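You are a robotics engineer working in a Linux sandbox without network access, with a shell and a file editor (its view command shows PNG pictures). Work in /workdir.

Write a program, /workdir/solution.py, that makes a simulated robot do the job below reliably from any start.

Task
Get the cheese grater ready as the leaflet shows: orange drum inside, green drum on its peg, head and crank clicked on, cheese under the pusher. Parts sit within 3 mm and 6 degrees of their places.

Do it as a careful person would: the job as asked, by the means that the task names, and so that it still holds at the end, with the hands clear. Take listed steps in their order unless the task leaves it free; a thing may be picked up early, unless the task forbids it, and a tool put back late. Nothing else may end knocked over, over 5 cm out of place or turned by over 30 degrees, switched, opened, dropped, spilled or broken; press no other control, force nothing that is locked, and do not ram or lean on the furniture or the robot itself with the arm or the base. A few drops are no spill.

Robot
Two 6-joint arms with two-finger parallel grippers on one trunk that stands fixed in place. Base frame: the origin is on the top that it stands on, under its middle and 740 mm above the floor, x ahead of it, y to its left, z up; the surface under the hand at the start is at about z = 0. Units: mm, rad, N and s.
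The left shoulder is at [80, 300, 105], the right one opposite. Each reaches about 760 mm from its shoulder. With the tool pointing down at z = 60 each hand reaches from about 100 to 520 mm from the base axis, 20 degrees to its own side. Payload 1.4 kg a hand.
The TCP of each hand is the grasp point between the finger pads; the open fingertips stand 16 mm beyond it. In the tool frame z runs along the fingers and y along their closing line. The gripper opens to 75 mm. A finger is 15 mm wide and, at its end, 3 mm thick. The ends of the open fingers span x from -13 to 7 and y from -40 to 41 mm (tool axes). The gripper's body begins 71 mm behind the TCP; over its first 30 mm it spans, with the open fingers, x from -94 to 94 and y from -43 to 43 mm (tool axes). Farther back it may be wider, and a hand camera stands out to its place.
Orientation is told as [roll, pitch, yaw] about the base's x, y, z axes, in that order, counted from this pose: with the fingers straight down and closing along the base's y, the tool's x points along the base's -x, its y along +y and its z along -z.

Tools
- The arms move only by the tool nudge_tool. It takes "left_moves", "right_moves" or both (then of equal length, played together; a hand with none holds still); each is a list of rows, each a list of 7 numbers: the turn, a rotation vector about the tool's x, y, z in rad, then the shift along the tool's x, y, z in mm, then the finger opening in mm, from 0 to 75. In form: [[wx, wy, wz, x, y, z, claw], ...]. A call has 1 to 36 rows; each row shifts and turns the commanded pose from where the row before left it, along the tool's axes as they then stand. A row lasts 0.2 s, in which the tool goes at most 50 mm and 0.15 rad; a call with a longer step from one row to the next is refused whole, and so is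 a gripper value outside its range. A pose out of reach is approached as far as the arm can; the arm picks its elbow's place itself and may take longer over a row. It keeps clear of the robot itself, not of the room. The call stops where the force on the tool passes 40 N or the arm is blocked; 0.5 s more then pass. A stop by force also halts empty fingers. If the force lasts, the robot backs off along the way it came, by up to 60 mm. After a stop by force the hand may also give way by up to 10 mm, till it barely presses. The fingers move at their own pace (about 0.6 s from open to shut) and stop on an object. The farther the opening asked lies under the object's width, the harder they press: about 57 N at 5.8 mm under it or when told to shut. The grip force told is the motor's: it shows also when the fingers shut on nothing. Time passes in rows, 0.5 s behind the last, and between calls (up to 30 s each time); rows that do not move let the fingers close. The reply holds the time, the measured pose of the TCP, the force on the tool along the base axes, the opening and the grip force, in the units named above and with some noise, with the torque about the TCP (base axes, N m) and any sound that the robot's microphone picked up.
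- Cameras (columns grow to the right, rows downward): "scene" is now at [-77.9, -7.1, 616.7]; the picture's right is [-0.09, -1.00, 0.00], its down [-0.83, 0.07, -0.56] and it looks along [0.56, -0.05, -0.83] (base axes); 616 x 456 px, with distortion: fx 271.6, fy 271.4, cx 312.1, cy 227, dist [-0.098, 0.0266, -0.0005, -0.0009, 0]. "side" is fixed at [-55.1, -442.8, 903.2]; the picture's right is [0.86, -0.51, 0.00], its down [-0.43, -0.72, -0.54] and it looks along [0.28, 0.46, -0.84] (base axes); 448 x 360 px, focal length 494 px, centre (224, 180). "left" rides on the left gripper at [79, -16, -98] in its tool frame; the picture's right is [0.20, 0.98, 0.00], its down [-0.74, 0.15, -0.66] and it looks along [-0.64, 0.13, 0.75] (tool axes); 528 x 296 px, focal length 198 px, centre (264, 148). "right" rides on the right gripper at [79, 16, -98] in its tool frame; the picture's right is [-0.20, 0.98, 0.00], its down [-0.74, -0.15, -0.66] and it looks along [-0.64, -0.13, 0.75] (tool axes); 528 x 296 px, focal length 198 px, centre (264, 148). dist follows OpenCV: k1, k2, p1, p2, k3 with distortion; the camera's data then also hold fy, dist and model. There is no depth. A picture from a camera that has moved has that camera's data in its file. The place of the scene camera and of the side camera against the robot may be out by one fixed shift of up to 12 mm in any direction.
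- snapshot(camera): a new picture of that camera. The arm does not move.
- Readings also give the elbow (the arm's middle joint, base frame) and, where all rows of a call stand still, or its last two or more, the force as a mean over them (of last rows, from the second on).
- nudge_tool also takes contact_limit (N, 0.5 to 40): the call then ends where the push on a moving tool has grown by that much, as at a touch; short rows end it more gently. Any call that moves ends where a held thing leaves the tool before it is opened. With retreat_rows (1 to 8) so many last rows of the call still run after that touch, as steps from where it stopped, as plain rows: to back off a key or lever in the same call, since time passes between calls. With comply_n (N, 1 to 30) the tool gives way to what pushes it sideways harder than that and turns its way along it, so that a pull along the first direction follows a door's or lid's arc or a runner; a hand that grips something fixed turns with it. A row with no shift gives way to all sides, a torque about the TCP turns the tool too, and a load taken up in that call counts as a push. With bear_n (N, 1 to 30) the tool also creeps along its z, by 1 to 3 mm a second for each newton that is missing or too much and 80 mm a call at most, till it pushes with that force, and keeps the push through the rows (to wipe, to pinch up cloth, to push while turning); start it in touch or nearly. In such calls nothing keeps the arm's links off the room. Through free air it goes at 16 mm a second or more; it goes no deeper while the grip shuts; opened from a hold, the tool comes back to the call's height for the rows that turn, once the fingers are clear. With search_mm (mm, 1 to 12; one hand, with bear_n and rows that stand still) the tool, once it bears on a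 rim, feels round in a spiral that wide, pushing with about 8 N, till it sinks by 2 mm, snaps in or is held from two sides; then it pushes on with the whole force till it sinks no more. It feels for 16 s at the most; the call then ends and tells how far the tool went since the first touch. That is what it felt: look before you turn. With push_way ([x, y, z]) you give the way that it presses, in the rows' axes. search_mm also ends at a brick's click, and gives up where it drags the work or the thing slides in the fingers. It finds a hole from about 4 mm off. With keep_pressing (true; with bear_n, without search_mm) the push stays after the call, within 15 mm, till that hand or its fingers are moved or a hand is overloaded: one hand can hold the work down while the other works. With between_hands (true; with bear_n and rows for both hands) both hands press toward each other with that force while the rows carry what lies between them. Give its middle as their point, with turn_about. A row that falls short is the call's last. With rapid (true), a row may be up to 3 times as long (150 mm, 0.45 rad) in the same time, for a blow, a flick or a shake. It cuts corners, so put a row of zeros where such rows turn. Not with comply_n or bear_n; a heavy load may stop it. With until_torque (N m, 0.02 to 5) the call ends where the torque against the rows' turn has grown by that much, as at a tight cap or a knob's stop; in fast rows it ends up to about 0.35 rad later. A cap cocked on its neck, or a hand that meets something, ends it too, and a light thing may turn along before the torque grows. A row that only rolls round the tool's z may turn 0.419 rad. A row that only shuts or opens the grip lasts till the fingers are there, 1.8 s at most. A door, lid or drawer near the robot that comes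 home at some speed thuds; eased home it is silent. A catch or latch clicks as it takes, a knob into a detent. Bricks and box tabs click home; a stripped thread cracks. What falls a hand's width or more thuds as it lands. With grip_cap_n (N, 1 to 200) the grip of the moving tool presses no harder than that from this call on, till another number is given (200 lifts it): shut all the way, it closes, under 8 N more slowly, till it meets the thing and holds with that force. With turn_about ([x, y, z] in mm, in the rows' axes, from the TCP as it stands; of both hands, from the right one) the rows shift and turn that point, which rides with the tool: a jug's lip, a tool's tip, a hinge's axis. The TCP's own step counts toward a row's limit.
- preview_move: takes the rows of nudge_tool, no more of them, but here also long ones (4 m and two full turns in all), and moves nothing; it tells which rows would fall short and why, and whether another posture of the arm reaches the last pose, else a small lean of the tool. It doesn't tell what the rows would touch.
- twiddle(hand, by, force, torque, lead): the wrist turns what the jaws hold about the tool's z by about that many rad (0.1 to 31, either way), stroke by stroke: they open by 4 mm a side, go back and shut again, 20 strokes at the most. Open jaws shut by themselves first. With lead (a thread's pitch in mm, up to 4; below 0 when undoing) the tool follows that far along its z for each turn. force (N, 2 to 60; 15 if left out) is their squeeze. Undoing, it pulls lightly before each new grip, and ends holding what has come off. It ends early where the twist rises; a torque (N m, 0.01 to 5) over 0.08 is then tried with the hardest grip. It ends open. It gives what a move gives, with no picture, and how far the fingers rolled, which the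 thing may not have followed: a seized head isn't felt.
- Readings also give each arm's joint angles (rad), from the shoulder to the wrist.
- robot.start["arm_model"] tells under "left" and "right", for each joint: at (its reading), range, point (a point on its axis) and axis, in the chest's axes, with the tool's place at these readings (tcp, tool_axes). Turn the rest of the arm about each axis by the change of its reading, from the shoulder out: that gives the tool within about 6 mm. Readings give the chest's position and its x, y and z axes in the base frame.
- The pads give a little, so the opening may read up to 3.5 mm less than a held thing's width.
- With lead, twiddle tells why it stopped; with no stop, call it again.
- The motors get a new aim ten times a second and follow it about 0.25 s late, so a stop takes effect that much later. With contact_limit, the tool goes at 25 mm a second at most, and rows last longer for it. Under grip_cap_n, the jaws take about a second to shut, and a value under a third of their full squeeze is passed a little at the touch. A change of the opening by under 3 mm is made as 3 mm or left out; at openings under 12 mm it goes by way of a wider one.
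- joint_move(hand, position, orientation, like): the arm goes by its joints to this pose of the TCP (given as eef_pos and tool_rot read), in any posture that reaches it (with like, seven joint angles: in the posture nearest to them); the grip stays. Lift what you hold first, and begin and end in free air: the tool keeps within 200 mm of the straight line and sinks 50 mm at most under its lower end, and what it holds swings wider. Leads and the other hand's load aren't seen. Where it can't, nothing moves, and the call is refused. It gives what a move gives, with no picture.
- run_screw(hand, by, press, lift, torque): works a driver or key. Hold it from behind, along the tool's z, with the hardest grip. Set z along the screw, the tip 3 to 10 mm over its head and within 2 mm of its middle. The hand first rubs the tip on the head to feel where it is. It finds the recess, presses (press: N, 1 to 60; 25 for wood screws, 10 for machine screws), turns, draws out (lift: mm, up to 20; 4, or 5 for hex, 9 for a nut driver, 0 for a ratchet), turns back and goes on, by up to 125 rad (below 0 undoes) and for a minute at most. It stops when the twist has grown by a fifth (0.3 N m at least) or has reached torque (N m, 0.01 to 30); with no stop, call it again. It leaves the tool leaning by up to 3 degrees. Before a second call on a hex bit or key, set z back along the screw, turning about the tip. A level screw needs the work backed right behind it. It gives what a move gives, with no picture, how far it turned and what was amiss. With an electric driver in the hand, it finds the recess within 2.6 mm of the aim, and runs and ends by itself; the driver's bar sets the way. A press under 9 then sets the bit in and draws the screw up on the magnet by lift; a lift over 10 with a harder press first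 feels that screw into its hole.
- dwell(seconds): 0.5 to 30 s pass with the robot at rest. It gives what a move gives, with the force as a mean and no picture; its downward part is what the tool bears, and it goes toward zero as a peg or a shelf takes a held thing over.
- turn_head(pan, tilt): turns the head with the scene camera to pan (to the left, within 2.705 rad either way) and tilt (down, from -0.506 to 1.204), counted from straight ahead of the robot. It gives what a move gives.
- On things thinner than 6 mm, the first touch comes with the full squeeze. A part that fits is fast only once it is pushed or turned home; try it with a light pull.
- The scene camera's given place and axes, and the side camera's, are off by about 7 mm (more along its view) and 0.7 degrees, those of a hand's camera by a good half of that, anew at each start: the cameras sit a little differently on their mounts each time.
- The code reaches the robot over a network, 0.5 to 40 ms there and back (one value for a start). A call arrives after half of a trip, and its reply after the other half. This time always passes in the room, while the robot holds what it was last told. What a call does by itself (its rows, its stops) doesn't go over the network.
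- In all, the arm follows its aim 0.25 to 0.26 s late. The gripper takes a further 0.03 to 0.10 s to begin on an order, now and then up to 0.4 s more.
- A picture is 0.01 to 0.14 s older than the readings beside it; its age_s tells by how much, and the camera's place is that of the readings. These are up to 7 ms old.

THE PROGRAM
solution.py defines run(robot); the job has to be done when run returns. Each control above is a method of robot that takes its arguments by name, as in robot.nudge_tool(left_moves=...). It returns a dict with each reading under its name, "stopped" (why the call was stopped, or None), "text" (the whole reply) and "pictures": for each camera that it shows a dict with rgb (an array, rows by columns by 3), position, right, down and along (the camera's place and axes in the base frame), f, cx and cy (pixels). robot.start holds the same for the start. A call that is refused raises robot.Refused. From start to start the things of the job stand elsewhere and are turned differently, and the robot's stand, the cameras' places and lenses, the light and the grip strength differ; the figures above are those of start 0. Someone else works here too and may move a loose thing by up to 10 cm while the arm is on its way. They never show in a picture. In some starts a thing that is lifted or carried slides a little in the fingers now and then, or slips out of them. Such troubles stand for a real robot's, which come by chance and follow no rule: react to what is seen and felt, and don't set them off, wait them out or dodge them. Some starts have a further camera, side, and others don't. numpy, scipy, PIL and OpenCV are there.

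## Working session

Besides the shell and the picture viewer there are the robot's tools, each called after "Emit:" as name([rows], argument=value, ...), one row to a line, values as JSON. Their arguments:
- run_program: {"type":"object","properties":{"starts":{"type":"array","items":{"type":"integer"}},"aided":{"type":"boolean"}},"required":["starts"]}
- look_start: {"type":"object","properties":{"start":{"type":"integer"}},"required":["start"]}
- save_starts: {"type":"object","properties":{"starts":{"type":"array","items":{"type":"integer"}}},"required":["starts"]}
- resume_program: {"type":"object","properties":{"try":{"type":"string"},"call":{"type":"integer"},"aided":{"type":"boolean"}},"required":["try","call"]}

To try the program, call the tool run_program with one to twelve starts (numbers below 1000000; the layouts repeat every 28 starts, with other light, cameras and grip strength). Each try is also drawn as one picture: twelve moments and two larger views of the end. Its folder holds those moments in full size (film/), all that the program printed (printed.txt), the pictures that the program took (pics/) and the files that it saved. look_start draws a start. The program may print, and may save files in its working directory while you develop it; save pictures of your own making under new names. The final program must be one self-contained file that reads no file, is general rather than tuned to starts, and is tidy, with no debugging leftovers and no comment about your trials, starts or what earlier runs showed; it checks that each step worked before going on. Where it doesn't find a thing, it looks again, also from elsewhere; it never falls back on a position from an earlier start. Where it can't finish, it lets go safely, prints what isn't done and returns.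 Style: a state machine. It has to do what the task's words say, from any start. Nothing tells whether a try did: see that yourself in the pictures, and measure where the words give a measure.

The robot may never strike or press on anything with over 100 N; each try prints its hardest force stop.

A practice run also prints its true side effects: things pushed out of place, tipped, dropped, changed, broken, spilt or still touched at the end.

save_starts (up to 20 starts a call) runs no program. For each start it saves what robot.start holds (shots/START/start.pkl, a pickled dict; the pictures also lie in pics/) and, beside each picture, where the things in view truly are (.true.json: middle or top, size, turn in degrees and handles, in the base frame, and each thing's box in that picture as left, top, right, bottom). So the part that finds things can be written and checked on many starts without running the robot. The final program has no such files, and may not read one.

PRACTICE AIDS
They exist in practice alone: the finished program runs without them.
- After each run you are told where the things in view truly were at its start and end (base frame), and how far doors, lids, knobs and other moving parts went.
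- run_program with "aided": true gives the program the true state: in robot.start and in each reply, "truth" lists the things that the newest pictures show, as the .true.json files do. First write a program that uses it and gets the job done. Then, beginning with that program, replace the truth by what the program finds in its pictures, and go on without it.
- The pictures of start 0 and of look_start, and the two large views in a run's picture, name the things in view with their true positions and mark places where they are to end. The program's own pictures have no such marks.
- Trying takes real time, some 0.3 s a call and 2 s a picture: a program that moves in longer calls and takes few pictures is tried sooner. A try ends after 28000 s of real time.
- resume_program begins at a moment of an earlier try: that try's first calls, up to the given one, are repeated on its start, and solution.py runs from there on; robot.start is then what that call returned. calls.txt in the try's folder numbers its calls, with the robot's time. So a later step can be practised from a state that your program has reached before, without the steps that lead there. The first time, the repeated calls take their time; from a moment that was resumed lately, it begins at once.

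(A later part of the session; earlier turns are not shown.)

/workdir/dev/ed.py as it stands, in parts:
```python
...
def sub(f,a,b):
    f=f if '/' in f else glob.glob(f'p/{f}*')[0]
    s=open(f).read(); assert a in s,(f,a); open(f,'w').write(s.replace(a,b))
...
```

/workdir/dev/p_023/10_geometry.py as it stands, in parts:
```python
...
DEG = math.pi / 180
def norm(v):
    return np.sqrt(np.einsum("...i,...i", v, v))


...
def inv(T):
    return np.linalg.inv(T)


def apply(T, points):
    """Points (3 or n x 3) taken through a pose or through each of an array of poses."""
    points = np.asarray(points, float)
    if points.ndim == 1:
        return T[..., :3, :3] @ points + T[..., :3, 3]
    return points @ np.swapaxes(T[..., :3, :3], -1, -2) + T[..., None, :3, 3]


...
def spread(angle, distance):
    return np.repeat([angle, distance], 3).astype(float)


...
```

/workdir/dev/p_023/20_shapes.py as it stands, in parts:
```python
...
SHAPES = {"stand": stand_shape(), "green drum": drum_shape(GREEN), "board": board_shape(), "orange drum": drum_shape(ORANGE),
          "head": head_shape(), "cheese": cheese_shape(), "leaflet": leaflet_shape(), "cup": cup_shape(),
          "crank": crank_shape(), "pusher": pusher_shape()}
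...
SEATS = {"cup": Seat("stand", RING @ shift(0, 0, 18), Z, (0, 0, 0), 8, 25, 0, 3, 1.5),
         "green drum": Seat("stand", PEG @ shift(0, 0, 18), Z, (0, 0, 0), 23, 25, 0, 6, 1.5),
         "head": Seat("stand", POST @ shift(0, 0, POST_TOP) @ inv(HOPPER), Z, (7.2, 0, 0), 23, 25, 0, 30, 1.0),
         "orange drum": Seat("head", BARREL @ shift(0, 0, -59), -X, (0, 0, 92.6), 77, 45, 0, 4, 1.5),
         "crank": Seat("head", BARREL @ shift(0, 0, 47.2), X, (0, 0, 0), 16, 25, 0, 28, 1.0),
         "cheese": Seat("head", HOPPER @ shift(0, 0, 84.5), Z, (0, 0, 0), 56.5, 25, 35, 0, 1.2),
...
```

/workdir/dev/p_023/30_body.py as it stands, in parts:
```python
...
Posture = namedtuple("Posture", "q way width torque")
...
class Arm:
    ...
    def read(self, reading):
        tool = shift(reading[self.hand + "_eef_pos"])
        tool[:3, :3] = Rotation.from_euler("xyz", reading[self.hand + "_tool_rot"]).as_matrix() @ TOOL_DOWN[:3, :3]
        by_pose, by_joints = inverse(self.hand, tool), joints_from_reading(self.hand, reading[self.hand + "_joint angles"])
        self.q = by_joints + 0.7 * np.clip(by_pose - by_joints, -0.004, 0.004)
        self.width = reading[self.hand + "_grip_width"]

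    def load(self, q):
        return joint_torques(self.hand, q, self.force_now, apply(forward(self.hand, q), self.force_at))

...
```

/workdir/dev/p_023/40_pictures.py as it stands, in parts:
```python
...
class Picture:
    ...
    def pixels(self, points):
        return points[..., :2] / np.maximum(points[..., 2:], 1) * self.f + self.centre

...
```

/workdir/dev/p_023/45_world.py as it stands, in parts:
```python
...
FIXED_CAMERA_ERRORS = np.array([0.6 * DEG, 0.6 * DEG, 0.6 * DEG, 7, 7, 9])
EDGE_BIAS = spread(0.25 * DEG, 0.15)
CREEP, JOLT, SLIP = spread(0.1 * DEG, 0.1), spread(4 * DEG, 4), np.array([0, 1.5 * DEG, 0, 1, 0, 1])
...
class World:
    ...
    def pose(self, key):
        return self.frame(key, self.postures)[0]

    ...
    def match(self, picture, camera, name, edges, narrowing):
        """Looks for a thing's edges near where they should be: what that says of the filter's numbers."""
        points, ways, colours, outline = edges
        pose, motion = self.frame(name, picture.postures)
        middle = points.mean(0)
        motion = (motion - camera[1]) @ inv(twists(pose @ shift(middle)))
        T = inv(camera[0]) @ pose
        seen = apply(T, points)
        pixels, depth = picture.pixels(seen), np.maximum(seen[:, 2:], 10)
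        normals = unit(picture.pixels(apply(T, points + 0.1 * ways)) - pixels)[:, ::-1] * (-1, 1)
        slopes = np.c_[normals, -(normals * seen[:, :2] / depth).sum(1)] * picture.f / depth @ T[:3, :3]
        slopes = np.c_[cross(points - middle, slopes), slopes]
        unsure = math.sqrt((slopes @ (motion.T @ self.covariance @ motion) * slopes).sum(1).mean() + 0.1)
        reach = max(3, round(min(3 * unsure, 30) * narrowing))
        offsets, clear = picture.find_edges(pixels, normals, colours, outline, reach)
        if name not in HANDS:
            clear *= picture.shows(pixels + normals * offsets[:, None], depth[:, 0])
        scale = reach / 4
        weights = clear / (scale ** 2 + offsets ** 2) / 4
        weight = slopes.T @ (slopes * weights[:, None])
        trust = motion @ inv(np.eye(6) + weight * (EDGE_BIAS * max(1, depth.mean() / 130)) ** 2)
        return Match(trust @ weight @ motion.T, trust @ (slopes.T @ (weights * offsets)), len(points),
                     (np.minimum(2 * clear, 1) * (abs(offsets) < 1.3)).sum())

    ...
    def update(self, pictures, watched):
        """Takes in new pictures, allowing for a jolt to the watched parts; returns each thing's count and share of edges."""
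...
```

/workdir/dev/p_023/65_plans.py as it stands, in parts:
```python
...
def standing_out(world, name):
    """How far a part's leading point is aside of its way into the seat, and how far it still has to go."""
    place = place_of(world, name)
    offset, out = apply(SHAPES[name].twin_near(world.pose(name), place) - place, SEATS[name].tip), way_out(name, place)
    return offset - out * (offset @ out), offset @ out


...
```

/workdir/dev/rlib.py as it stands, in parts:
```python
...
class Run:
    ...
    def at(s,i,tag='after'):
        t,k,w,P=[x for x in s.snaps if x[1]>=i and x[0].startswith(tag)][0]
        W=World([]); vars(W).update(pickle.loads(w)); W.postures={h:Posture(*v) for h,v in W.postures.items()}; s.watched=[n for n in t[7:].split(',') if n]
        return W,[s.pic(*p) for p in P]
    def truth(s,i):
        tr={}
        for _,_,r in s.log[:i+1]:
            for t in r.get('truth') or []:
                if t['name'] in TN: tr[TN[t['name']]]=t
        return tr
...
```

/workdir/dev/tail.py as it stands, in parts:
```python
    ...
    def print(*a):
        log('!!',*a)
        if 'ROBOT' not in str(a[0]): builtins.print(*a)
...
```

```bash
cd /workdir; cat dev/tr.sh dev/ends.sh; dev/ends.sh 023; dev/tr.sh 023 8 'cheese' 40 200 | tail -40
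```

```text
#!/bin/bash
# tr.sh RUN START 'regex to begin at' nlines [width]
grep -m1 -A${4:-40} -E "$3" /workdir/runs/$(printf %03d $1)_start$2/trace.txt | sed 's/ LOW.*//' | cut -c1-${5:-150}
#!/bin/bash
# ends.sh RUN : true end offsets, line-ups and pushes per start
for d in /workdir/runs/$(printf %03d $1)_start*; do echo -n "${d##*start}: "; grep END $d/trace.txt | sed -E 's/  END (...)[a-z ]* aside.*ang ([0-9.]+) TRUE(\([^)]*\)).*/\1\3\2/' | cut -c1-30 | tr '\n' ' '; echo " lineups $(grep -c 'line up' $d/trace.txt)"; done
10: cup(-0.9 1.4 0.0)1.0 gre(1.0 -1.5 0.5)0.4 hea(-0.9 -2.1 1.1)2.4   END orange drum  err(1.8 0.2   END crank  err(2.0 -1.0 2.2)   END cheese  err(3.1 -1.8 0.1   END pusher  err(2.7 1.4 -1.6  lineups 4
3: cup(0.7 0.2 3.0)0.6 gre(-0.3 1.3 -2.5)1.5   END head  err(59.0 6.6 -14.9   END orange drum  err(4.3 8.9   END crank  err(9.1 5.6 0.1)    END cheese  err(9.1 5.1 -0.6   END pusher  err(-5.0 2.0 10.  lineups 5
5: cup(-0.1 1.2 1.0)7.7 gre(-0.7 1.7 -1.5)8.5   END head  err(195.3 -32.7 -4   END orange drum  err(-2.9 2.   END crank  err(-2.6 0.2 1.7)   END cheese  err(-2.5 0.0 1.4   END pusher  err(130.4 -60.8   lineups 12
7:   END cup  err(-3.4 3.0 1.4) d   END green drum  err(-3.6 3.0   END head  unknown   END orange drum  err(-3.2 2.   END crank  err(-2.3 1.1 0.1)   END cheese  err(-2.1 1.1 -0.   END pusher  err(-3.8 3.6 -0.  lineups 5grep: /workdir/runs/019_start8/trace.txt: No such file or directory
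```

```bash
cd /workdir; sed -i 's/printf %03d \$1/printf %03d $((10#$1))/' dev/tr.sh dev/ends.sh; dev/ends.sh 23; grep -n 'cheese' runs/023_start8/trace.txt | cut -c1-200 | tail -30; cat dev/tail.py
```

```text
17: cup(0.4 -0.3 0.0)0.4 gre(0.9 1.2 0.5)0.5 hea(0.3 -1.1 0.1)1.9 ora(-0.0 0.5 -1.7)0.7 cra(0.8 0.2 -2.1)0.9 che(-1.1 0.2 0.0)0.5 pus(1.9 -0.8 0.0)2.4  lineups 7
2: cup(0.6 -0.0 0.0)0.7 gre(0.2 0.2 0.5)0.2 hea(0.8 -0.9 0.1)1.3 ora(-0.7 0.5 -1.7)0.2 cra(-1.2 0.4 -2.1)1.2 che(0.6 -4.0 0.0)1.0 pus(1.6 -2.0 0.0)1.1  lineups 7
20: cup(0.6 -1.0 0.0)0.1 gre(-1.8 0.2 0.5)0.2 hea(-0.2 -0.9 0.1)0.5 ora(0.3 -0.5 -1.7)0.3 cra(-0.2 0.4 -2.1)0.9 che(-1.4 -3.0 0.0)0.5 pus(1.6 -1.0 0.0)3.0  lineups 8
5: cup(-0.4 -1.0 0.0)0.5 gre(-1.8 0.2 0.5)0.4 hea(-0.2 -0.9 0.1)1.0 ora(-0.7 0.5 -1.7)0.2 cra(-0.4 0.7 -2.1)0.8 che(0.5 1.0 0.0)0.3 pus(0.5 0.0 0.0)2.4  lineups 7
8: cup(0.6 0.4 0.0)0.3 gre(0.4 1.5 0.5)0.4 hea(0.4 -2.2 1.1)1.7 ora(0.3 0.5 -1.7)0.2 cra(1.6 1.7 -3.1)3.2 che(0.5 -4.0 0.0)0.8 pus(0.5 -4.0 0.0)1.8  lineups 7
9: cup(-0.4 -1.0 0.0)0.2 gre(0.2 0.2 0.5)0.8 hea(1.8 -0.9 0.1)1.0 ora(0.3 0.5 -1.7)1.6 cra(-1.4 -0.3 -1.1)0.4 che(2.5 -3.0 0.0)0.3 pus(3.5 0.0 0.0)1.3  lineups 9
8:  found cheese  err(-0.1 -1.0 -1.2) dyaw -0.2 tilt 17.6/18
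175:  [282] cheese 0.89/200 err(0.5 -0.7 -1.1) dyaw -1.9 tilt 17.1/18
357:TAKE [469] t=864 cpu=89 cheese right seated=True cost 3.2 w36 at(-8.7 0.0 36.0) z(0.6 -0.5 -0.7)->(0.2 0.9 -0.5) (289.7 -534.4 7.1)->(251.4 -29.4 183.6)
358:  [472] cheese 0.91/68 err(2.6 -3.6 -2.6) dyaw -0.2 tilt 20.7/17
359:  [474] cheese 0.88/70 err(4.2 -3.7 -5.5) dyaw 0.3 tilt 25.2/17
360:  [476] cheese 0.90/85 err(1.7 -2.4 -2.5) dyaw -1.5 tilt 22.8/17
361:  [478] cheese 0.83/83 err(1.8 -2.5 -2.0) dyaw -1.0 tilt 21.5/17
362:  [480] cheese 0.89/82 err(1.8 -2.8 -1.6) dyaw -1.6 tilt 20.4/17
364:  [484] cheese 0.90/80 err(2.3 -1.5 -0.5) dyaw 0.6 tilt 19.6/16
366:  [488] cheese 0.82/132 aside(0.5 -0.9 -0.0) out 68.8 ang 3.4 TRUE(0.5 -6.0 67.0) err(-0.8 1.9 2.6) dyaw 1.3 tilt 4.4/4
369:  [491] cheese 0.83/130 aside(1.2 0.2 0.0) out 64.1 ang 0.5 TRUE(1.5 -4.0 62.0) err(-1.0 2.5 3.1) dyaw 2.1 tilt 1.1/1
371:  [494] cheese 0.72/92 aside(-0.2 0.0 0.0) out 50.6 ang 0.9 TRUE(-0.5 -4.0 49.0) err(-0.5 2.6 2.7) dyaw 2.5 tilt 0.8/1
373:  [497] cheese 0.74/63 aside(0.6 0.1 0.0) out 37.2 ang 0.7 TRUE(0.5 -3.0 35.0) err(-1.0 1.9 3.3) dyaw 2.1 tilt 0.6/0
375:  [500] cheese 0.74/55 aside(0.0 -0.3 -0.0) out 33.1 ang 0.8 TRUE(0.5 -4.0 32.0) err(-1.6 2.8 2.3) dyaw 3.1 tilt 0.6/1
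380:  [507] cheese 0.00/0 aside(1.2 -0.1 -0.0) out -1.8 ang 0.7 TRUE(0.5 -4.0 0.0) err(-0.3 3.5 -0.7) dyaw 3.0 tilt 0.6/2
411:  END cheese  aside(1.2 -0.1 -0.0) out -1.8 ang 0.8 TRUE(0.5 -4.0 0.0) err(-0.3 2.9 -0.9) dyaw 2.1 tilt 1.1/2


# ---- dev only
np.set_printoptions(precision=1,suppress=True,linewidth=200)
TN={'grater stand':'stand','catch cup':'cup','coarse drum':'orange drum','fine drum':'green drum','cheddar cube':'cheese','food pusher':'pusher','grater head':'head','grater crank':'crank','short beech board':'board','cheese grater leaflet':'leaflet'}
NT={v:k for k,v in TN.items()}
def fmt(v): return '('+' '.join(f'{x:.1f}' for x in np.ravel(v))+')'
MOST_TROUBLES=6
def run(robot):
    import builtins,sys
    global print
    F=open('trace.txt','w'); rec=Recorder(robot); snaps=[]; t0=time.process_time()
    def log(*a): builtins.print(*a,file=F,flush=True)
    def print(*a):
        log('!!',*a)
        if 'ROBOT' not in str(a[0]): builtins.print(*a)
    def versus(w,n):
        t=rec.truth.get(NT[n]); s=''
        if n not in w.local: return ' unknown'
        T=w.pose(n); c=apply(T,SHAPES[n].mesh.centre)
        if n in SEATS and SEATS[n].host in w.local:
            a,o=standing_out(w,n); ang=SHAPES[n].mismatch(T,place_of(w,n))[1]/DEG
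            if norm(a)<25 and o<150:
                s+=f' aside{fmt(a)} out {o:.1f} ang {ang:.1f}'
                h=rec.truth.get(NT[SEATS[n].host])
                if t and h:
                    H=shift(h['centre'])@turn('z',h['yaw']*DEG)@shift(-SHAPES[SEATS[n].host].mesh.centre)
                    s+=' TRUE'+fmt(t['centre']-apply(H@SEATS[n].pose,SHAPES[n].mesh.centre))
        if t:
            per={'board':180,'pusher':180,'cheese':90}.get(n,360)
            dy=0 if SHAPES[n].round else (heading(T)/DEG-t['yaw']+per/2)%per-per/2
            tilt=angle_between(T[:3,2],Z)/DEG if n!='cheese' else math.acos(min(1,abs(T[2,:3]).max()))/DEG
            s+=f' err{fmt(c-t["centre"])} dyaw {dy:.1f} tilt {tilt:.1f}/{t["tilt"]:.0f}'
        return s
    def snap(tag,pictures):
        snaps.append((tag,len(rec.log)-1,pickle.dumps({**vars(job.world),'postures':{h:tuple(p) for h,p in job.world.postures.items()}}),
                      [(p.camera,p.index,{h:tuple(v) for h,v in p.postures.items()}) for p in pictures]))
    pi=Picture.__init__
    def pinit(self,*a): pi(self,*a); self.index=len(rec.log)-1
    Picture.__init__=pinit
    up=World.update
    def update(self,pictures,watched):
        snap('before '+','.join(watched),pictures); sc=up(self,pictures,watched); snap('after',pictures)
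        low=' '.join(f'{n}:{s.share:.2f}/{s.count:.0f}' for n,s in sc.items() if n not in watched and s.count>25 and s.share<.4)
        for k,n in enumerate(watched): log(f'  [{len(rec.log)-1}] {n} {sc[n].share:.2f}/{sc[n].count:.0f}'+versus(self,n)+(' LOW '+low if low and not k else ''))
        return sc
    World.update=update
    fe=find_everything
    def fe2(f,p):
        job.worker.world=w=fe(f,p); snap('after',p)
        for n in SHAPES: log('  found',n,versus(w,n))
        log('  walls',w.walls)
        return w
    globals()['find_everything']=fe2
    def wrapm(cls,name,pre):
        f=getattr(cls,name)
        def g(self,*a,**k):
            pre(self,*a,**k); return f(self,*a,**k)
        g.__name__=name; setattr(cls,name,g)
    def state(name):
        def pre(self):
            m=self.move
            log(f'{name.upper()} [{len(rec.log)-1}] t={rec.clock:.0f} cpu={time.process_time()-t0:.0f}'+(f' {m.name} {m.hand} seated={m.seated} cost {m.cost:.1f} w{m.grip.width:.0f} at{fmt(m.grip.pose[:3,3])} z{fmt((m.source@m.grip.pose)[:3,2])}->{fmt((m.target@m.grip.pose)[:3,2])} {fmt(m.source[:3,3])}->{fmt(m.target[:3,3])}' if name=='take' else ''))
        wrapm(Job,name,pre)
    for n,f in list(vars(Job).items()):
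        if callable(f) and f.__code__.co_argcount==1 and n not in ('run','todo'): state(n)
    wrapm(Worker,'push',lambda s,m,f,b: log(f'    push {f:.1f}') if f else 0)
    wrapm(Worker,'line_up',lambda s,m: log('    line up'))
    sd=Body.send
    def send(self,rows,**o):
        try: sd(self,rows,**o)
        finally:
            r=rec.log[-1][2]
            for h in rows:
                if norm(self.arms[h].force_now)>2 and self.arms[h].force_now[2]<5: log('      ft',h,r.get(h+'_ft_force'),r.get(h+'_ft_torque'),'want',fmt(-self.arms[h].force_now))
    Body.send=send
    events=[]; depth=[0]
    def ev(name):
        f=getattr(World,name)
        def g(self,*a):
            if not depth[0] and name!='update' and snaps and self is job.world: events.append((len(snaps),name,({h:tuple(p) for h,p in a[0].items()},) if name=='follow' else a))
            depth[0]+=1
            try: return f(self,*a)
            finally: depth[0]-=1
        setattr(World,name,g)
    for n in ('follow','attach','loosen','shake','update','put','forget'): ev(n)
    trims=[]
    wrapm(Observer,'trim',lambda s,h: trims.append((len(rec.log)-1,h,sys._getframe(2).f_code.co_name,*[getattr(s.arms[h],k).copy() for k in ('goal','q','way','aim','trim')],s.arms[h].load(s.arms[h].q),own_weight_torques(h,s.arms[h].q))))
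    sc_=Body.set_claw
    def set_claw(self,hand,opening,*a,**k):
        sc_(self,hand,opening,*a,**k); log(f'  [{len(rec.log)-1}] claw {hand} {opening:.0f} -> {self.arms[hand].width} force {rec.log[-1][2].get(hand+"_finger_force")}')
    Body.set_claw=set_claw
    try:
        job=Job(rec); job.run()
    except Exception: log(traceback.format_exc()); print(traceback.format_exc()[-200:])
    finally:
        for n in SEATS: log('  END',n,versus(job.world,n))
        builtins.print(f'calls {len(rec.log)} clock {rec.clock:.0f} cpu {time.process_time()-t0:.0f}')
        pickle.dump((rec.log,snaps),open('log.pkl','wb')); pickle.dump(events,open('events.pkl','wb')); pickle.dump(trims,open('trims.pkl','wb'))
```

```bash
cd /workdir/dev; cat rlib.py; export OMP_NUM_THREADS=1; RAW=1.3 python3 rlib.py 23 2 $(grep -E 'cheese.*out 6' ../runs/023_start2/trace.txt | tail -1 | sed -E 's/.*\[([0-9]+)\].*/\1/'):cheese:70; grep -E 'cheese.*out' ../runs/023_start2/trace.txt | cut -c1-150; grep -E 'END head' ../runs/023_start2/trace.txt
```

```text
"""replay of dev runs"""
from vlib import *
class Run:
    def __init__(s,run,start):
        s.dir=f'/workdir/runs/{int(run):03d}_start{start}'
        s.log,s.snaps=pickle.load(open(s.dir+'/log.pkl','rb'))
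        s.G={c:balancing_gains(cv2.imdecode(d['rgb'],1)) for c,d in s.log[0][2]['pictures'].items()}
    def pic(s,c,i,po):
        d=s.log[i][2]['pictures'][c]; p=Picture(c,{**d,'rgb':cv2.imdecode(d['rgb'],1)},s.G[c],{h:Posture(*v) for h,v in po.items()}); p.index=i; return p
    def at(s,i,tag='after'):
        t,k,w,P=[x for x in s.snaps if x[1]>=i and x[0].startswith(tag)][0]
        W=World([]); vars(W).update(pickle.loads(w)); W.postures={h:Posture(*v) for h,v in W.postures.items()}; s.watched=[n for n in t[7:].split(',') if n]
        return W,[s.pic(*p) for p in P]
    def truth(s,i):
        tr={}
        for _,_,r in s.log[:i+1]:
            for t in r.get('truth') or []:
                if t['name'] in TN: tr[TN[t['name']]]=t
        return tr
if __name__=='__main__':
    # rlib.py run start idx[:name[:radius[:x,y,z]]] ...
    R=Run(*sys.argv[1:3]); ims=[]
    for a in sys.argv[3:]:
        a=a.split(':'); w,P=R.at(int(a[0]))
        for p in P:
            if len(a)==1: ims.append(overlay(w,p,text=f'{p.index} {p.camera}')); continue
            n=[n for n in SHAPES if n.startswith(a[1])][0]; rad=float(a[2]) if len(a)>2 else SHAPES[n].mesh.radius*1.2
            c=apply(inv(w.camera(p)[0])@w.pose(n),eval(a[3]) if len(a)>3 else SHAPES[n].mesh.centre); u=p.pixels(c); r=rad*p.f/c[2]
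            if c[2]>10 and (u>0).all() and (u<p.size).all():
                ims.append(overlay(w,p,None,200/r,(*(u-r),*(u+r)),text=f'{p.index} {p.camera}'))
                if os.environ.get('RAW'): ims.append(overlay(w,p,['leaflet'],200/r,(*(u-r),*(u+r)),gain=float(os.environ['RAW']),text=' '))
    mont(ims,min(len(ims),3 if len(a)==1 else 4),'/workdir/dev/v.png')
  [397] cheese 0.77/129 aside(6.5 -7.2 -0.1) out 77.1 ang 2.6 TRUE(7.6 -10.0 76.0) err(3.9 2.7 2.3) dyaw -3.0 tilt 1.1/89 LOW right:0.12/166
  [400] cheese 0.72/137 aside(1.0 -0.7 -0.0) out 68.2 ang 1.4 TRUE(1.6 -4.0 67.0) err(4.1 3.4 2.8) dyaw -10.2 tilt 0.7/90 LOW right:0.16/167
  [403] cheese 0.77/148 aside(0.6 -0.9 -0.0) out 65.3 ang 0.7 TRUE(1.6 -4.0 64.0) err(3.7 3.1 3.0) dyaw -21.9 tilt 1.2/91 LOW right:0.16/173
  [406] cheese 0.71/144 aside(2.9 2.0 0.0) out 57.6 ang 0.4 TRUE(2.6 -3.0 56.0) err(4.9 5.6 3.3) dyaw -21.6 tilt 0.5/91 LOW right:0.21/177
  [410] cheese 0.64/113 aside(0.5 -0.2 -0.0) out 55.2 ang 0.7 TRUE(-0.4 -5.0 54.0) err(4.5 5.2 3.0) dyaw 19.5 tilt 1.3/92 LOW right:0.19/179
  [413] cheese 0.61/81 aside(0.5 -0.6 -0.0) out 42.6 ang 0.9 TRUE(-0.4 -5.0 42.0) err(4.7 5.0 2.6) dyaw 19.0 tilt 1.5/92 LOW right:0.19/179
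  [416] cheese 0.58/61 aside(0.4 -0.6 -0.0) out 35.8 ang 0.8 TRUE(0.6 -5.0 36.0) err(3.7 5.4 1.7) dyaw 10.8 tilt 1.5/92 LOW right:0.18/178
  [423] cheese 0.00/0 aside(-0.7 0.2 0.0) out 1.2 ang 1.0 TRUE(0.6 -4.0 0.0) err(2.4 5.6 3.1) dyaw 35.6 tilt 1.7/90 LOW right:0.14/184
  END cheese  aside(-0.7 0.3 0.0) out 1.2 ang 1.0 TRUE(0.6 -4.0 0.0) err(2.9 5.6 2.5) dyaw -35.4 tilt 1.8/90
  END head  aside(-0.7 -0.5 0.0) out -0.5 ang 1.3 TRUE(0.8 -0.9 0.1) err(3.8 2.0 1.4) dyaw -0.3 tilt 1.0/1
```

View /workdir/dev/v.png

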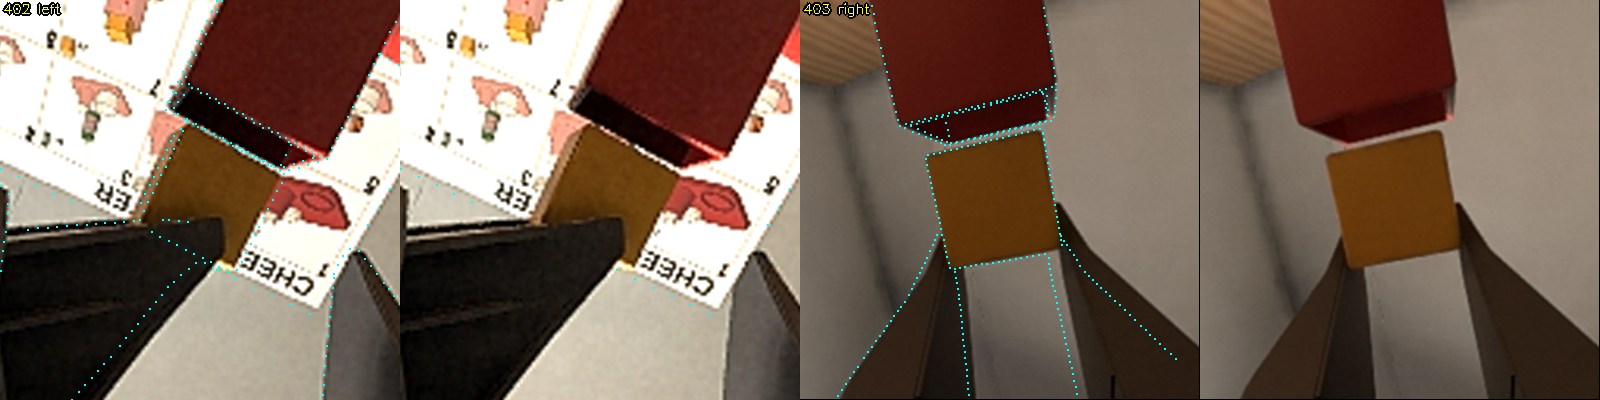

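```bash
cd /workdir/dev; ls; cat replay.py 2>/dev/null; sed -n 1,135p ../p/20_shapes.py
```

```text
all0.png
all1.png
ard.py
armfit.py
ba.pkl
ba.py
build.sh
e1.py
e2.py
e3.py
e4.py
e5.py
e6.py
e7.py
e8.py
ed.py
ends.sh
fake.out
fake.py
find.sh
grip.py
guard.py
layouts.py
lib.py
lying.pkl
mont.py
ov0.py
p_023
plib.py
prof
rec.py
rlib.py
shapes.py
sol_023.py
survey_opt.py
t.out
t.pkl
t.py
t10.py
t2.py
t3.py
t4.py
t5.py
t6.py
t7.pkl
t7.py
t8.py
t9.py
t_find.py
tail.py
tail_guard.py
tail_survey.py
top.py
tr.sh
v.png
v1.png
v2.png
vlib.py
w0.pkl
w1.pkl
w12.pkl
w14.pkl
w16.pkl
w19.pkl
w2.pkl
w20.pkl
w24.pkl
w4.pkl
w7.pkl
w8.pkl
w9.pkl
why.py
# ---------------------------------------------------------------- shapes

RED, GREEN, ORANGE, YELLOW, WHITE, GREY, WOOD, BEECH, PAPER, BLACK = range(10)


def circle(radius, z, n=32):
    return apply(all_round(n), (radius, 0, z))


def rectangle(length, width, z, corner=0.0):
    arc = np.linspace(0, 1, 6 if corner else 1)
    return np.array([(sx * (length / 2 - corner) + corner * math.cos(a), sy * (width / 2 - corner) + corner * math.sin(a), z)
                     for k, (sx, sy) in enumerate(((1, 1), (-1, 1), (-1, -1), (1, -1))) for a in (k + arc) * math.pi / 2])


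def lathe(profile, colour, T=SAME, n=32):
    return [apply(T, circle(r, z, n)) for r, z in profile], colour


def stack(profile, colour, T=SAME, corner=0.0):
    return [apply(T, rectangle(a, b, z, corner)) for a, b, z in profile], colour


class Mesh:
    """Solids, each lofted through a list of rings, with the edges that can show in a picture."""

    def __init__(self, *lofts):
        vertices, faces, colours = [], [], []
        for rings, colour in lofts:
            n, first, looped = len(rings[0]), len(vertices), np.allclose(rings[0], rings[-1])
            bands = colour if isinstance(colour, list) else [colour] * (len(rings) - 1)
            count = len(rings) - looped
            vertices += list(np.concatenate(rings[:count]))
            for k, band in enumerate(bands):
                low, high = first + k * n, first + (k + 1) % count * n
                for i in range(n):
                    j = (i + 1) % n
                    faces += [(low + i, low + j, high + j), (low + i, high + j, high + i)]
                    colours += [band, band]
            last = len(vertices) - n
            for i in range(1, 1 if looped else n - 1):
                faces += [(first, first + i + 1, first + i), (last, last + i, last + i + 1)]
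                colours += [bands[0], bands[-1]]
        self.vertices, self.faces, self.colours = np.array(vertices), np.array(faces), np.array(colours)
        self.corners = self.vertices[self.faces]
        spans = cross(self.corners[:, 1] - self.corners[:, 0], self.corners[:, 2] - self.corners[:, 0])
        self.areas, self.normals = norm(spans) / 2, unit(spans)
        self.offsets = (self.normals * self.corners[:, 0]).sum(1)
        owner = {(f[i], f[(i + 1) % 3]): k for k, f in enumerate(faces) for i in range(3)}
        edges = np.array([(a, b, k, owner[b, a]) for (a, b), k in owner.items() if a < b])
        bend = (self.normals[edges[:, 2]] * self.normals[edges[:, 3]]).sum(1)
        painted = self.colours[edges[:, 2]] != self.colours[edges[:, 3]]
        keep = (bend < 0.999) | painted
        self.edges, self.sharp = edges[keep], ((bend < 0.5) | painted)[keep]
        self.half = np.ptp(self.vertices, axis=0) / 2
        self.centre = self.vertices.min(0) + self.half
        self.radius = norm(self.vertices - self.centre).max()

    def facing(self, eye):
        return self.normals @ eye > self.offsets

    def edge_samples(self, eye, spacing):
        """Points along the outlines and creases seen from eye, their directions and faces, and which are outline."""
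        front = self.facing(eye)
        f0, f1 = front[self.edges[:, 2]], front[self.edges[:, 3]]
        use = (f0 != f1) | (f0 & self.sharp)
        edges = np.where(f0[use, None], self.edges[use], self.edges[use][:, [1, 0, 3, 2]])
        a, b = self.vertices[edges[:, 0]], self.vertices[edges[:, 1]]
        arcs = angle_between(a - eye, b - eye) + 1e-9
        ends = np.cumsum(arcs)
        marks = np.arange(spacing / 2, arcs.sum() - 1e-6, spacing)
        k = np.searchsorted(ends, marks)
        points = b[k] + (a - b)[k] * ((ends[k] - marks) / arcs[k])[:, None]
        return points, unit(b - a)[k], edges[k, 2], (f0 != f1)[use][k]

    def surface_samples(self, n):
        """Points spread evenly over the surface, and their faces."""
        faces = np.searchsorted(np.cumsum(self.areas), (np.arange(n) + 0.5) / n * self.areas.sum())
        shares = np.random.default_rng(0).dirichlet(np.ones(3), n)
        return (self.corners[faces] * shares[:, :, None]).sum(1), faces

    def hides(self, eye, points):
        """Which points lie behind the mesh as seen from eye."""
        rays, middle = points - eye, self.centre - eye
        near = (norm(cross(unit(rays), middle)) < self.radius) & (norm(rays) > norm(middle) - self.radius)
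        if near.any():
            a, b, c = np.swapaxes(self.corners[self.facing(eye)] - eye, 0, 1)
            planes = np.stack([cross(b, c), cross(c, a), cross(a, b)])
            shares = np.float32(planes / ((planes[0] * a).sum(1)[:, None] - 1e-9)) @ np.float32(rays[near].T)
            near[near] = ((shares.min(0) > 0) & (shares.sum(0) > 1 + 1.2 / norm(rays[near]))).any(0)
        return near


class Prism:
    """Obstacle: an upright rounded rectangle that may taper or be hollow."""

    def __init__(self, length, width, low, high, T=SAME, corner=0.0, taper=0.0, wall=0.0):
        self.pose = T @ shift(0, 0, (low + high) / 2)
        self.half = np.array([length / 2 - corner, width / 2 - corner, (high - low) / 2])
        self.corner, self.taper, self.wall = corner, taper, wall

    def distance(self, T, points):
        x, y, z = apply(inv(T @ self.pose), points).T
        side = self.beyond(abs(x) - self.half[0], abs(y) - self.half[1]) - self.corner
        side -= self.taper * np.clip(z, -self.half[2], self.half[2])
        if self.wall:
            side = abs(side + self.wall / 2) - self.wall / 2
        return self.beyond(side, abs(z) - self.half[2])

    @staticmethod
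    def beyond(a, b):
        return np.where((a > 0) & (b > 0), np.sqrt(a * a + b * b), np.maximum(a, b))


def cylinder(radius, low, high, T=SAME, **more):
    return Prism(2 * radius, 2 * radius, low, high, T, radius, **more)


# ---------------------------------------------------------------- the robot's own shape

OPEN = 75.0
CAMERA = {hand: shift(78.66, -16.29 * s, -97.9 - 0.5 * s) @ turn("z", (90 - 11.71 * s) * DEG) @ turn("x", -41.05 * DEG)
          for hand, s in SIDE.items()}
# A finger's sections along the tool's z: z, least x, most x, thickness, set-back of its inner face.
FINGER = np.array([(-73, -90.5, 6, 18.4, 5), (-61, -90.5, 6, 18.4, 5), (-55, -67.8, 6.8, 21.1, 2.8), (-40, -49, 8.2, 15.2, 1.4),
                   (-20, -33.1, 8, 7.4, 0.6), (0, -14.2, 7.5, 4.4, -0.7), (16, -2.8, 4.7, 3, 0.2)])


@lru_cache(maxsize=64)
def gripper_mesh(opening):
    fingers = [([rectangle(b - a, t, z) + ((a + b) / 2, s * ((opening + t) / 2 + back), 0) for z, a, b, t, back in FINGER], BLACK)
               for s in (1, -1)]
    return Mesh(*fingers, stack([(92, 86, -92), (92, 86, -70)], BLACK, shift(-44, 0, 0)),
                lathe([(33, -195), (33, -92)], BLACK, shift(-44, 0, 0), 12))
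```

```bash
cd /workdir/dev; grep -l events *.py; cat e8.py | head -50; cat ed.py plib.py; sed -n 1,60p ../p/50_finding.py | head -5
```

```text
e2.py
sol_023.py
tail.py
from ed import *
between('70','    def draw(self','    def park','''    def draw(self, hand, offset, speed):
        """Shifts the tool by an offset, or by as much of it as is free and within reach."""
        space, tools = Space(self.world, hand), shift(np.outer(np.linspace(0, 1, 13), offset)) @ self.world.pose(hand)
        q = space.joints_leaning(tools)
        room = space.clearance(q, self.arms[hand].width)
        free = (joint_room(q) > -0.02) & (room > min(0, room[0]) - 3)
        self.glide(hand, tools[np.cumprod(free[1:]).sum()], speed)

''')
sub('70','        up = Z * LIFT\n','        up = Z * max(0, LIFT + move.source[2, 3] - SHAPES[name].twin_near(self.world.pose(name), move.source)[2, 3])\n')
sub('30','[0.004, 0.010, 0.010, 0.011, 0.009, 0.007]','[0.004, 0.0095, 0.009, 0.0105, 0.009, 0.006]')
sub('dev/tail.py','MOST_TROUBLES=4','MOST_TROUBLES=6')
import glob,os
os.chdir('/workdir')
def sub(f,a,b):
    f=f if '/' in f else glob.glob(f'p/{f}*')[0]
    s=open(f).read(); assert a in s,(f,a); open(f,'w').write(s.replace(a,b))
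def between(f,a,b,new):
    f=f if '/' in f else glob.glob(f'p/{f}*')[0]
    s=open(f).read(); i=s.index(a); j=s.index(b,i+1) if b else len(s); open(f,'w').write(s[:i]+new+s[j:])
import pickle,glob,sys,time,json,os
for _f in sorted(glob.glob('/workdir/p/[0-8]*.py')): exec(compile(open(_f).read(),_f,'exec'))
from mont import mont,lab
np.set_printoptions(precision=2,suppress=True,linewidth=170)
# ---------------------------------------------------------------- finding things

CELL, CELLS, FIRST_CELL = 6.0, (28, 226, 136), np.array([-30.0, -620, 0])
```

```bash
cd /workdir/dev; cat e2.py | head -40; cat vlib.py | head -50
```

```text
from ed import *
between('70','    def refresh(','# ------','''    def refresh(self, pictures):
        """Checks all things against an overview and searches it for those that have moved or are missing."""
        world = self.world
        scores = world.update(pictures, list(world.local.keys() - SCENERY))
        for name in SHAPES:
            if name in world.local.keys() - self.locked:
                if self.misses(name, scores[name], POOR_FIT if world.parent[name] else FAIR_FIT):
                    world.forget(name)
        for name in SHAPES:
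            if name not in world.local and not world.parent.get(name) and locate(world, pictures, name):
                world.accept(world.fit(pictures, world.family(name), first=0.3)[0])
                if name in SEATS and in_seat(world, name):
                    world.attach(name, SEATS[name].host)
        self.doubted = set()


''')
sub('dev/fake.py','if norm(a.force_now)>13.5: self.clicks+=1',"if norm(a.force_now)>13.5: self.heard='snap'")
sub('dev/fake.py',"N[0]+=1;","self.heard=''; N[0]+=1;")
sub('dev/tail.py','''    sc_=Body.set_claw''','''    trims=[]
    wrapm(Observer,'trim',lambda s,h: trims.append((len(rec.log)-1,h,sys._getframe(2).f_code.co_name,*[getattr(s.arms[h],k).copy() for k in ('goal','q','way','aim','trim')],s.arms[h].load(s.arms[h].q),own_weight_torques(h,s.arms[h].q))))
    sc_=Body.set_claw''')
sub('dev/tail.py',"pickle.dump(events,open('events.pkl','wb'))","pickle.dump(events,open('events.pkl','wb')); pickle.dump(trims,open('trims.pkl','wb'))")
sub('dev/tail.py',"    import builtins\n","    import builtins,sys\n")
from plib import *
TN={'grater stand':'stand','catch cup':'cup','coarse drum':'orange drum','fine drum':'green drum','cheddar cube':'cheese','food pusher':'pusher','grater head':'head','grater crank':'crank','short beech board':'board','cheese grater leaflet':'leaflet'}
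S17=[0,1,2,4,7,8,9,12,14,16,20,24,19]
def survey(s):
    pics,tr,st=pickle.load(open(f'/workdir/runs/{"016" if s==19 else "017"}_start{s}/log.pkl','rb'))
    G={c:balancing_gains(d['rgb']) for c,d in pickle.load(open(f'/workdir/shots/{s}/start.pkl','rb'))['pictures'].items()}
    return [Picture(c,{**d,'rgb':cv2.imdecode(d['rgb'],1)},G[c],{h:Posture(*p,own_weight_torques(h,p[0])) for h,p in po.items()}) for c,d,po in pics],{TN[k]:v for k,v in tr.items() if k in TN}
def tpose(n,t):
    R=turn('z',t['yaw']*DEG)
    if n=='leaflet': return shift(*t['centre'][:2],0)@R
    return shift(t['centre'])@R@shift(-SHAPES[n].mesh.centre)
def overlay(w,p,names=None,scale=1,box=None,gain=1.2,text=''):
    x0,y0,x1,y1=box or (0,0,*p.size)
    im=cv2.warpAffine(np.clip(p.rgb*gain,0,255).astype(np.uint8),np.array([[scale,0,(.5-x0)*scale-.5],[0,scale,(.5-y0)*scale-.5]],float),(int((x1-x0)*scale),int((y1-y0)*scale)),flags=cv2.INTER_CUBIC)
    C=inv(w.camera(p)[0])
    for n,e in w.visible_edges(p,names or [*w.local,*HANDS]).items():
        for a,b in ((p.pixels(apply(C@w.frame(n,p.postures)[0],e[0]))+.5-[x0,y0])*scale).astype(int):
            if 0<=a<im.shape[1] and 0<=b<im.shape[0]: im[b:b+1+(scale>1.5),a:a+1+(scale>1.5)]=(0,255,255)
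    return lab(im,text or p.camera)
def cmp(w,n,t):
    T=w.pose(n); c=apply(T,SHAPES[n].mesh.centre); per={'board':180,'pusher':180,'cheese':90}.get(n,360)
    dy=0 if SHAPES[n].round else (heading(T)/DEG-t['yaw']+per/2)%per-per/2
    tilt=angle_between(T[:3,2],Z)/DEG if n!='cheese' else math.acos(min(1,abs(T[2,:3]).max()))/DEG
    return np.r_[c-t['centre'],dy,tilt-t['tilt']]
def crops(w,P,point,radius,n=4,size=300,names=None,text=''):
    L=[]
    for p in P:
        w.mark_robot(p); c=apply(inv(w.camera(p)[0]),np.array(point)+np.r_[[[0,0,0]],circle(radius*.5,0,6)]); u=p.pixels(c)
        if p.shows(u,c[:,2]).mean()>.8: L.append((c[0,2],len(L),u[0],p))
    out=[]
    for d,_,u,p in sorted(L)[:n]:
        r=radius*p.f/d; out.append(overlay(w,p,names,size/2/r,(*(u-r),*(u+r)),text=text))
    return out
def parked(w): w.follow({h:Posture(PARKED*MIRROR[h],np.zeros(6),75.,own_weight_torques(h,PARKED*MIRROR[h])) for h in HANDS}); return w
def gtxt(g): return f'w{g.width:.0f} at{apply(g.pose,(0,0,6)).round().astype(int).tolist()} z{g.pose[:3,2].round(2).tolist()}'
```

```bash
cd /workdir/dev; cat > replay.py <<'E'
"""replay.py RUN starts(comma) parts(comma|all): rerun the filter over each seated move from its TAKE; relative error part-host"""
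from rlib import *
import re
if os.environ.get('MOD'): exec(open(os.environ['MOD']).read())
run=sys.argv[1]; res={}
for s in sys.argv[2].split(','):
    R=Run(run,s); ev=pickle.load(open(R.dir+'/events.pkl','rb'))
    L=open(R.dir+'/trace.txt').read()
    for m in re.finditer(r'TAKE \[(\d+)\] t=\d+ cpu=\d+ ([a-z ]+?) (left|right) seated=True.*?\n(RELEASE|RECOVER) \[(\d+)\]',L,re.S):
        a,n,b=int(m[1]),m[2],int(m[5])
        if m[4]=='RECOVER' or (sys.argv[3]!='all' and n[:3] not in sys.argv[3]): continue
        ks=[k for k,x in enumerate(R.snaps) if a<x[1]<=b and x[0].startswith('before')]
        w,_=R.at(R.snaps[ks[0]][1],'before'); out=[]
        for k0,k in zip([None]+ks,ks):
            if k0 is not None:
                for j,name,args in ev:
                    if k0<j<=k: getattr(w,name)(*(({h:Posture(*v) for h,v in args[0].items()},) if name=='follow' else args))
            _,P=R.at(R.snaps[k][1],'before'); sc=w.update(P,R.watched)
            h=SEATS[n].host; aside,o=standing_out(w,n)
            if len(R.watched)>1 and norm(aside)<12 and SEATS[n].depth-12<o<SEATS[n].depth+16:
                t=R.truth(R.snaps[k][1]); C=lambda n:apply(w.pose(n),SHAPES[n].mesh.centre)
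                out.append(np.r_[C(n)-C(h)-(np.array(t[n]['centre'])-t[h]['centre']),sc[n].share,sc[m[3]].share])
        if out: e=np.mean(out,0); res.setdefault(n,[]).append(e); print(s,n,m[3],e,flush=True) if not os.environ.get('Q') else 0
for n,e in res.items(): e=np.array(e); print(f'{n:12s} mean',e.mean(0),'rms',np.sqrt((e[:,:3]**2).mean(0)))
E
cat > e1.py <<'E'
from ed import *
sub('45','''        trust = motion @ inv(np.eye(6) + weight * (EDGE_BIAS * max(1, depth.mean() / 130)) ** 2)
''','''        ranging = np.r_[0, 0, 0, seen.mean(0) @ T[:3, :3]] * SIZE_BIAS / norm(pixels.std(0))
        bias = np.diag(EDGE_BIAS * max(1, depth.mean() / 130)) ** 2 + np.outer(ranging, ranging)
        trust = motion @ inv(np.eye(6) + weight @ bias)
''')
sub('45','EDGE_BIAS = spread(0.25 * DEG, 0.15)','EDGE_BIAS, SIZE_BIAS = spread(0.25 * DEG, 0.15), 0.8')
E
python3 e1.py; export OMP_NUM_THREADS=1
for v in 0 0.8; do echo "SIZE_BIAS=$v" > /tmp/m$v.py; (MOD=/tmp/m$v.py python3 replay.py 23 2,5,8,9,17,20 che > /tmp/o$v 2>&1 &) ; done; sleep 60; cat /tmp/o0 /tmp/o0.8
```

```text
2 cheese right [0.15 0.96 0.95 0.71 0.17]
5 cheese right [ 0.55 -0.08  0.53  0.69  0.58]
8 cheese right [0.62 1.07 1.5  0.82 0.52]
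9 cheese right [ 0.09 -0.42  0.65  0.74  0.61]
17 cheese right [ 1.56  0.42 -0.06  0.82  0.58]
20 cheese right [-0.41  0.04  0.71  0.77  0.38]
cheese       mean [0.43 0.33 0.71 0.76 0.47] rms [0.75 0.64 0.85]
2 cheese right [0.15 0.96 0.95 0.71 0.17]
5 cheese right [ 0.55 -0.08  0.53  0.69  0.58]
8 cheese right [0.62 1.07 1.5  0.82 0.52]
9 cheese right [ 0.09 -0.42  0.65  0.74  0.61]
17 cheese right [ 1.56  0.42 -0.06  0.82  0.58]
20 cheese right [-0.41  0.04  0.71  0.77  0.38]
cheese       mean [0.43 0.33 0.71 0.76 0.47] rms [0.75 0.64 0.85]
```

```bash
cd /workdir/dev; sed -i "s/exec(open(os.environ\['MOD'\]).read())/exec(open(os.environ['MOD']).read(),vars(sys.modules['plib']))/; s/SEATS\[n\].depth-12<o/SEATS[n].depth-30<o/" replay.py
export OMP_NUM_THREADS=1
cat > cmpv.sh <<'E'
#!/bin/bash
# cmpv.sh RUN starts parts 'mod1' 'mod2' ...
export OMP_NUM_THREADS=1; cd /workdir/dev; r=$1; s=$2; p=$3; shift 3; k=0
for m in "$@"; do k=$((k+1)); echo "$m" > /tmp/m$k.py; (echo "== $m"; MOD=/tmp/m$k.py python3 replay.py $r $s $p) > /tmp/o$k 2>&1 & [ $((k%2)) = 0 ] && wait; done; wait
for i in $(seq $k); do cat /tmp/o$i; done
E
chmod +x cmpv.sh; time ./cmpv.sh 23 2,5,8,9,17,20 che SIZE_BIAS=0 SIZE_BIAS=0.8 SIZE_BIAS=1.6 'SHAPES["cheese"].mesh=Mesh(stack([(35.3,35.3,.35),(35.3,35.3,35.65)],YELLOW))'
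```

```text
== SIZE_BIAS=0
2 cheese right [0.51 2.99 0.87 0.67 0.18]
5 cheese right [0.63 0.44 0.51 0.67 0.62]
8 cheese right [0.12 2.1  1.58 0.77 0.53]
9 cheese right [0.55 0.51 0.1  0.79 0.65]
17 cheese right [1.92 0.84 0.17 0.81 0.45]
20 cheese right [-0.5   0.7   0.62  0.84  0.39]
cheese       mean [0.54 1.26 0.64 0.76 0.47] rms [0.9  1.58 0.81]
== SIZE_BIAS=0.8
2 cheese right [0.23 0.91 0.56 0.69 0.18]
5 cheese right [ 0.52 -0.09  0.52  0.68  0.62]
8 cheese right [0.5  0.9  1.45 0.8  0.52]
9 cheese right [ 0.13 -0.66  0.34  0.76  0.62]
17 cheese right [ 1.29  0.42 -0.12  0.81  0.56]
20 cheese right [-0.4   0.04  0.48  0.78  0.38]
cheese       mean [0.38 0.25 0.54 0.75 0.48] rms [0.64 0.61 0.71]
== SIZE_BIAS=1.6
2 cheese right [0.26 0.84 0.4  0.69 0.19]
5 cheese right [ 0.41 -0.26  0.55  0.66  0.63]
8 cheese right [0.45 0.87 1.45 0.8  0.52]
9 cheese right [-0.03 -0.88  0.01  0.66  0.65]
17 cheese right [ 1.18  0.38 -0.16  0.8   0.55]
20 cheese right [-0.46 -0.04  0.51  0.77  0.37]
cheese       mean [0.3  0.15 0.46 0.73 0.49] rms [0.58 0.64 0.69]
== SHAPES["cheese"].mesh=Mesh(stack([(35.3,35.3,.35),(35.3,35.3,35.65)],YELLOW))
2 cheese right [0.18 1.34 0.62 0.73 0.19]
5 cheese right [ 0.58 -0.43  0.68  0.71  0.62]
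8 cheese right [0.38 0.63 1.34 0.85 0.54]
9 cheese right [ 0.03 -0.66  0.49  0.8   0.61]
17 cheese right [ 1.08  0.16 -0.04  0.84  0.55]
20 cheese right [-0.43 -0.01  0.33  0.81  0.37]
cheese       mean [0.3  0.17 0.57 0.79 0.48] rms [0.56 0.69 0.71]
real	0m34.944s
user	1m8.199s
sys	0m0.776s
```

```bash
cd /workdir/dev; time Q=1 ./cmpv.sh 23 2,5,8,9,17,20 all SIZE_BIAS=0 SIZE_BIAS=0.8 
```

```text
== SIZE_BIAS=0
cup          mean [-0.32  0.44  0.08  0.8   0.46] rms [0.45 0.92 0.53]
green drum   mean [ 0.04 -0.19  0.3   0.63  0.49] rms [0.58 0.43 0.4 ]
head         mean [-0.05  0.34  1.21  0.85  0.57] rms [0.49 0.46 1.21]
orange drum  mean [0.45 0.64 0.27 0.73 0.59] rms [0.74 0.92 0.53]
crank        mean [-0.41 -3.45  0.38  0.79  0.42] rms [0.6  3.8  0.63]
cheese       mean [0.54 1.26 0.64 0.76 0.47] rms [0.9  1.58 0.81]
pusher       mean [ 0.45  0.23 -0.05  0.64  0.54] rms [0.79 0.44 0.93]
== SIZE_BIAS=0.8
cup          mean [-0.31  0.24  0.04  0.8   0.45] rms [0.56 0.37 0.23]
green drum   mean [ 0.23 -0.12  0.24  0.63  0.49] rms [0.53 0.32 0.35]
head         mean [-0.03  0.54  1.07  0.85  0.57] rms [0.56 0.79 1.09]
orange drum  mean [0.06 0.73 0.68 0.73 0.6 ] rms [0.39 0.8  0.8 ]
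crank        mean [-0.25 -2.57  0.14  0.79  0.42] rms [0.57 2.91 0.55]
cheese       mean [0.38 0.25 0.54 0.75 0.48] rms [0.64 0.61 0.71]
pusher       mean [ 0.34  0.3  -0.03  0.61  0.54] rms [0.8  0.54 0.48]
real	3m24.165s
user	6m41.108s
sys	0m0.506s
```

```bash
cd /workdir; python3 - <<'E'
import json,glob
seen={}
for f in glob.glob('shots/0/pics/*.true.json'):
    d=json.load(open(f))
    for t in (d if isinstance(d,list) else d.get('things',d)):
        seen[t['name']]=t
for n,t in seen.items(): print(n,t.get('centre'),t.get('size'))
E
grep -B8 -A6 'blocked' runs/023_start8/trace.txt | cut -c1-160; python3 - <<'E'
import pickle
log,_=pickle.load(open('/workdir/runs/023_start8/log.pkl','rb'))
for n,a,r in log:
    if r.get('stopped'): print(r['text'][:900])
E
```

```text
grater stand [312.0, -101.0, 66.0] [200.0, 180.0, 108.0]
catch cup [372.0, 94.0, 41.0] [88.0, 86.0, 58.0]
coarse drum [111.0, 163.0, 28.0] [58.0, 58.0, 121.0]
fine drum [411.0, -242.0, 73.0] [58.0, 58.0, 121.0]
cheddar cube [153.0, -139.0, 18.0] [36.0, 36.0, 36.0]
food pusher [365.0, 246.0, 44.0] [52.0, 46.0, 64.0]
grater head [270.0, 95.0, 83.0] [86.0, 64.0, 141.0]
grater crank [204.0, -303.0, 35.0] [89.0, 26.0, 46.0]
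short beech board [332.0, -101.0, 6.0] [720.0, 280.0, 12.0]
cheese grater leaflet [613.0, -153.0, 133.0] [420.0, 193.0, 265.0]
  [239] stand 0.79/132 err(-1.5 1.5 0.6) dyaw 0.5 tilt 0.4/0
    push 10.9
      ft right [-1.2, -1.4, 12.8] [-0.42, 0.13, -0.07] want (0.0 -0.1 9.4)
      ft right [1.2, 0.3, 9.7] [-0.12, 0.06, 0.05] want (0.0 -0.1 9.4)
  [243] head 0.82/464 aside(1.2 0.2 -0.0) out 4.9 ang 0.2 TRUE(-0.6 -0.2 5.1) err(0.6 0.6 0.3) dyaw -0.5 tilt 0.5/1 LOW right:0.30/144 green drum:0.33/39
  [243] stand 0.78/132 err(-1.5 1.5 0.6) dyaw 0.5 tilt 0.4/0
    push 17.8
      ft right [-0.3, -0.5, 17.2] [-0.23, 0.11, -0.09] want (0.0 -0.1 16.3)
!!   [245] ROBOT stopped in row 35 (right hand): the arm was blocked; the commanded pose is now the measured one ['heard: snap']
      ft right [-1.8, 0.0, 1.0] [0.23, 0.05, 0.04] want (0.0 -0.1 16.3)
!! fit: stopped in row 35 (right hand): the arm was blocked; the commanded pose is now the measured one
RECOVER [245] t=445 cpu=54
  [248] claw right 49 -> 48.5 force 0.1
  [249] claw right 67 -> 66.7 force 0.1
SURVEY [250] t=453 cpu=54
  [282] cheese 0.89/200 err(0.5 -0.7 -1.1) dyaw -1.9 tilt 17.1/18
  [282] head 0.82/1503 aside(-0.3 0.1 0.0) out -0.0 ang 0.4 TRUE(0.4 -0.2 0.1) err(-2.0 0.8 0.9) dyaw 0.6 tilt 0.5/0
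clock: 444.8
left_eef_pos: [108.8, 23.6, 190.6]
left_tool_rot: [-0.068, -0.494, -0.567]
left_ft_force: [0.1, -0.3, 0.3]
left_ft_torque: [-0.01, 0.02, -0.04]
left_grip_width: 74.8
left_finger_force: 0.0
left_joint angles: [1.485, -0.171, 0.0, 1.737, 1.206, 1.911, 0.836]
left_elbow: [58.2, 325.0, 365.0]
right_eef_pos: [263.4, -26.9, 207.9]
right_tool_rot: [-0.897, -1.546, 2.265]
right_ft_force: [-1.8, 0.0, 1.0]
right_ft_torque: [0.23, 0.05, 0.04]
right_grip_width: 45.5
right_finger_force: 50.5
right_joint angles: [0.579, -0.52, 0.0, 2.646, -0.532, 0.782, -0.035]
right_elbow: [-32.8, -361.1, 334.0]
right joints allow a turn about the tool's z of: [2.094, -1.92]
chest position: [0.0, 0.1, 105.3]
chest axes: [[1.0, 0.0, 0.0], [0.0, 1.0, 0.0], [0.0, 0.0, 1.0]]
heard: snap
stops so far: 1
stopped in row 35 (right hand): the arm was blocked; the commanded pose is now the measured one
```

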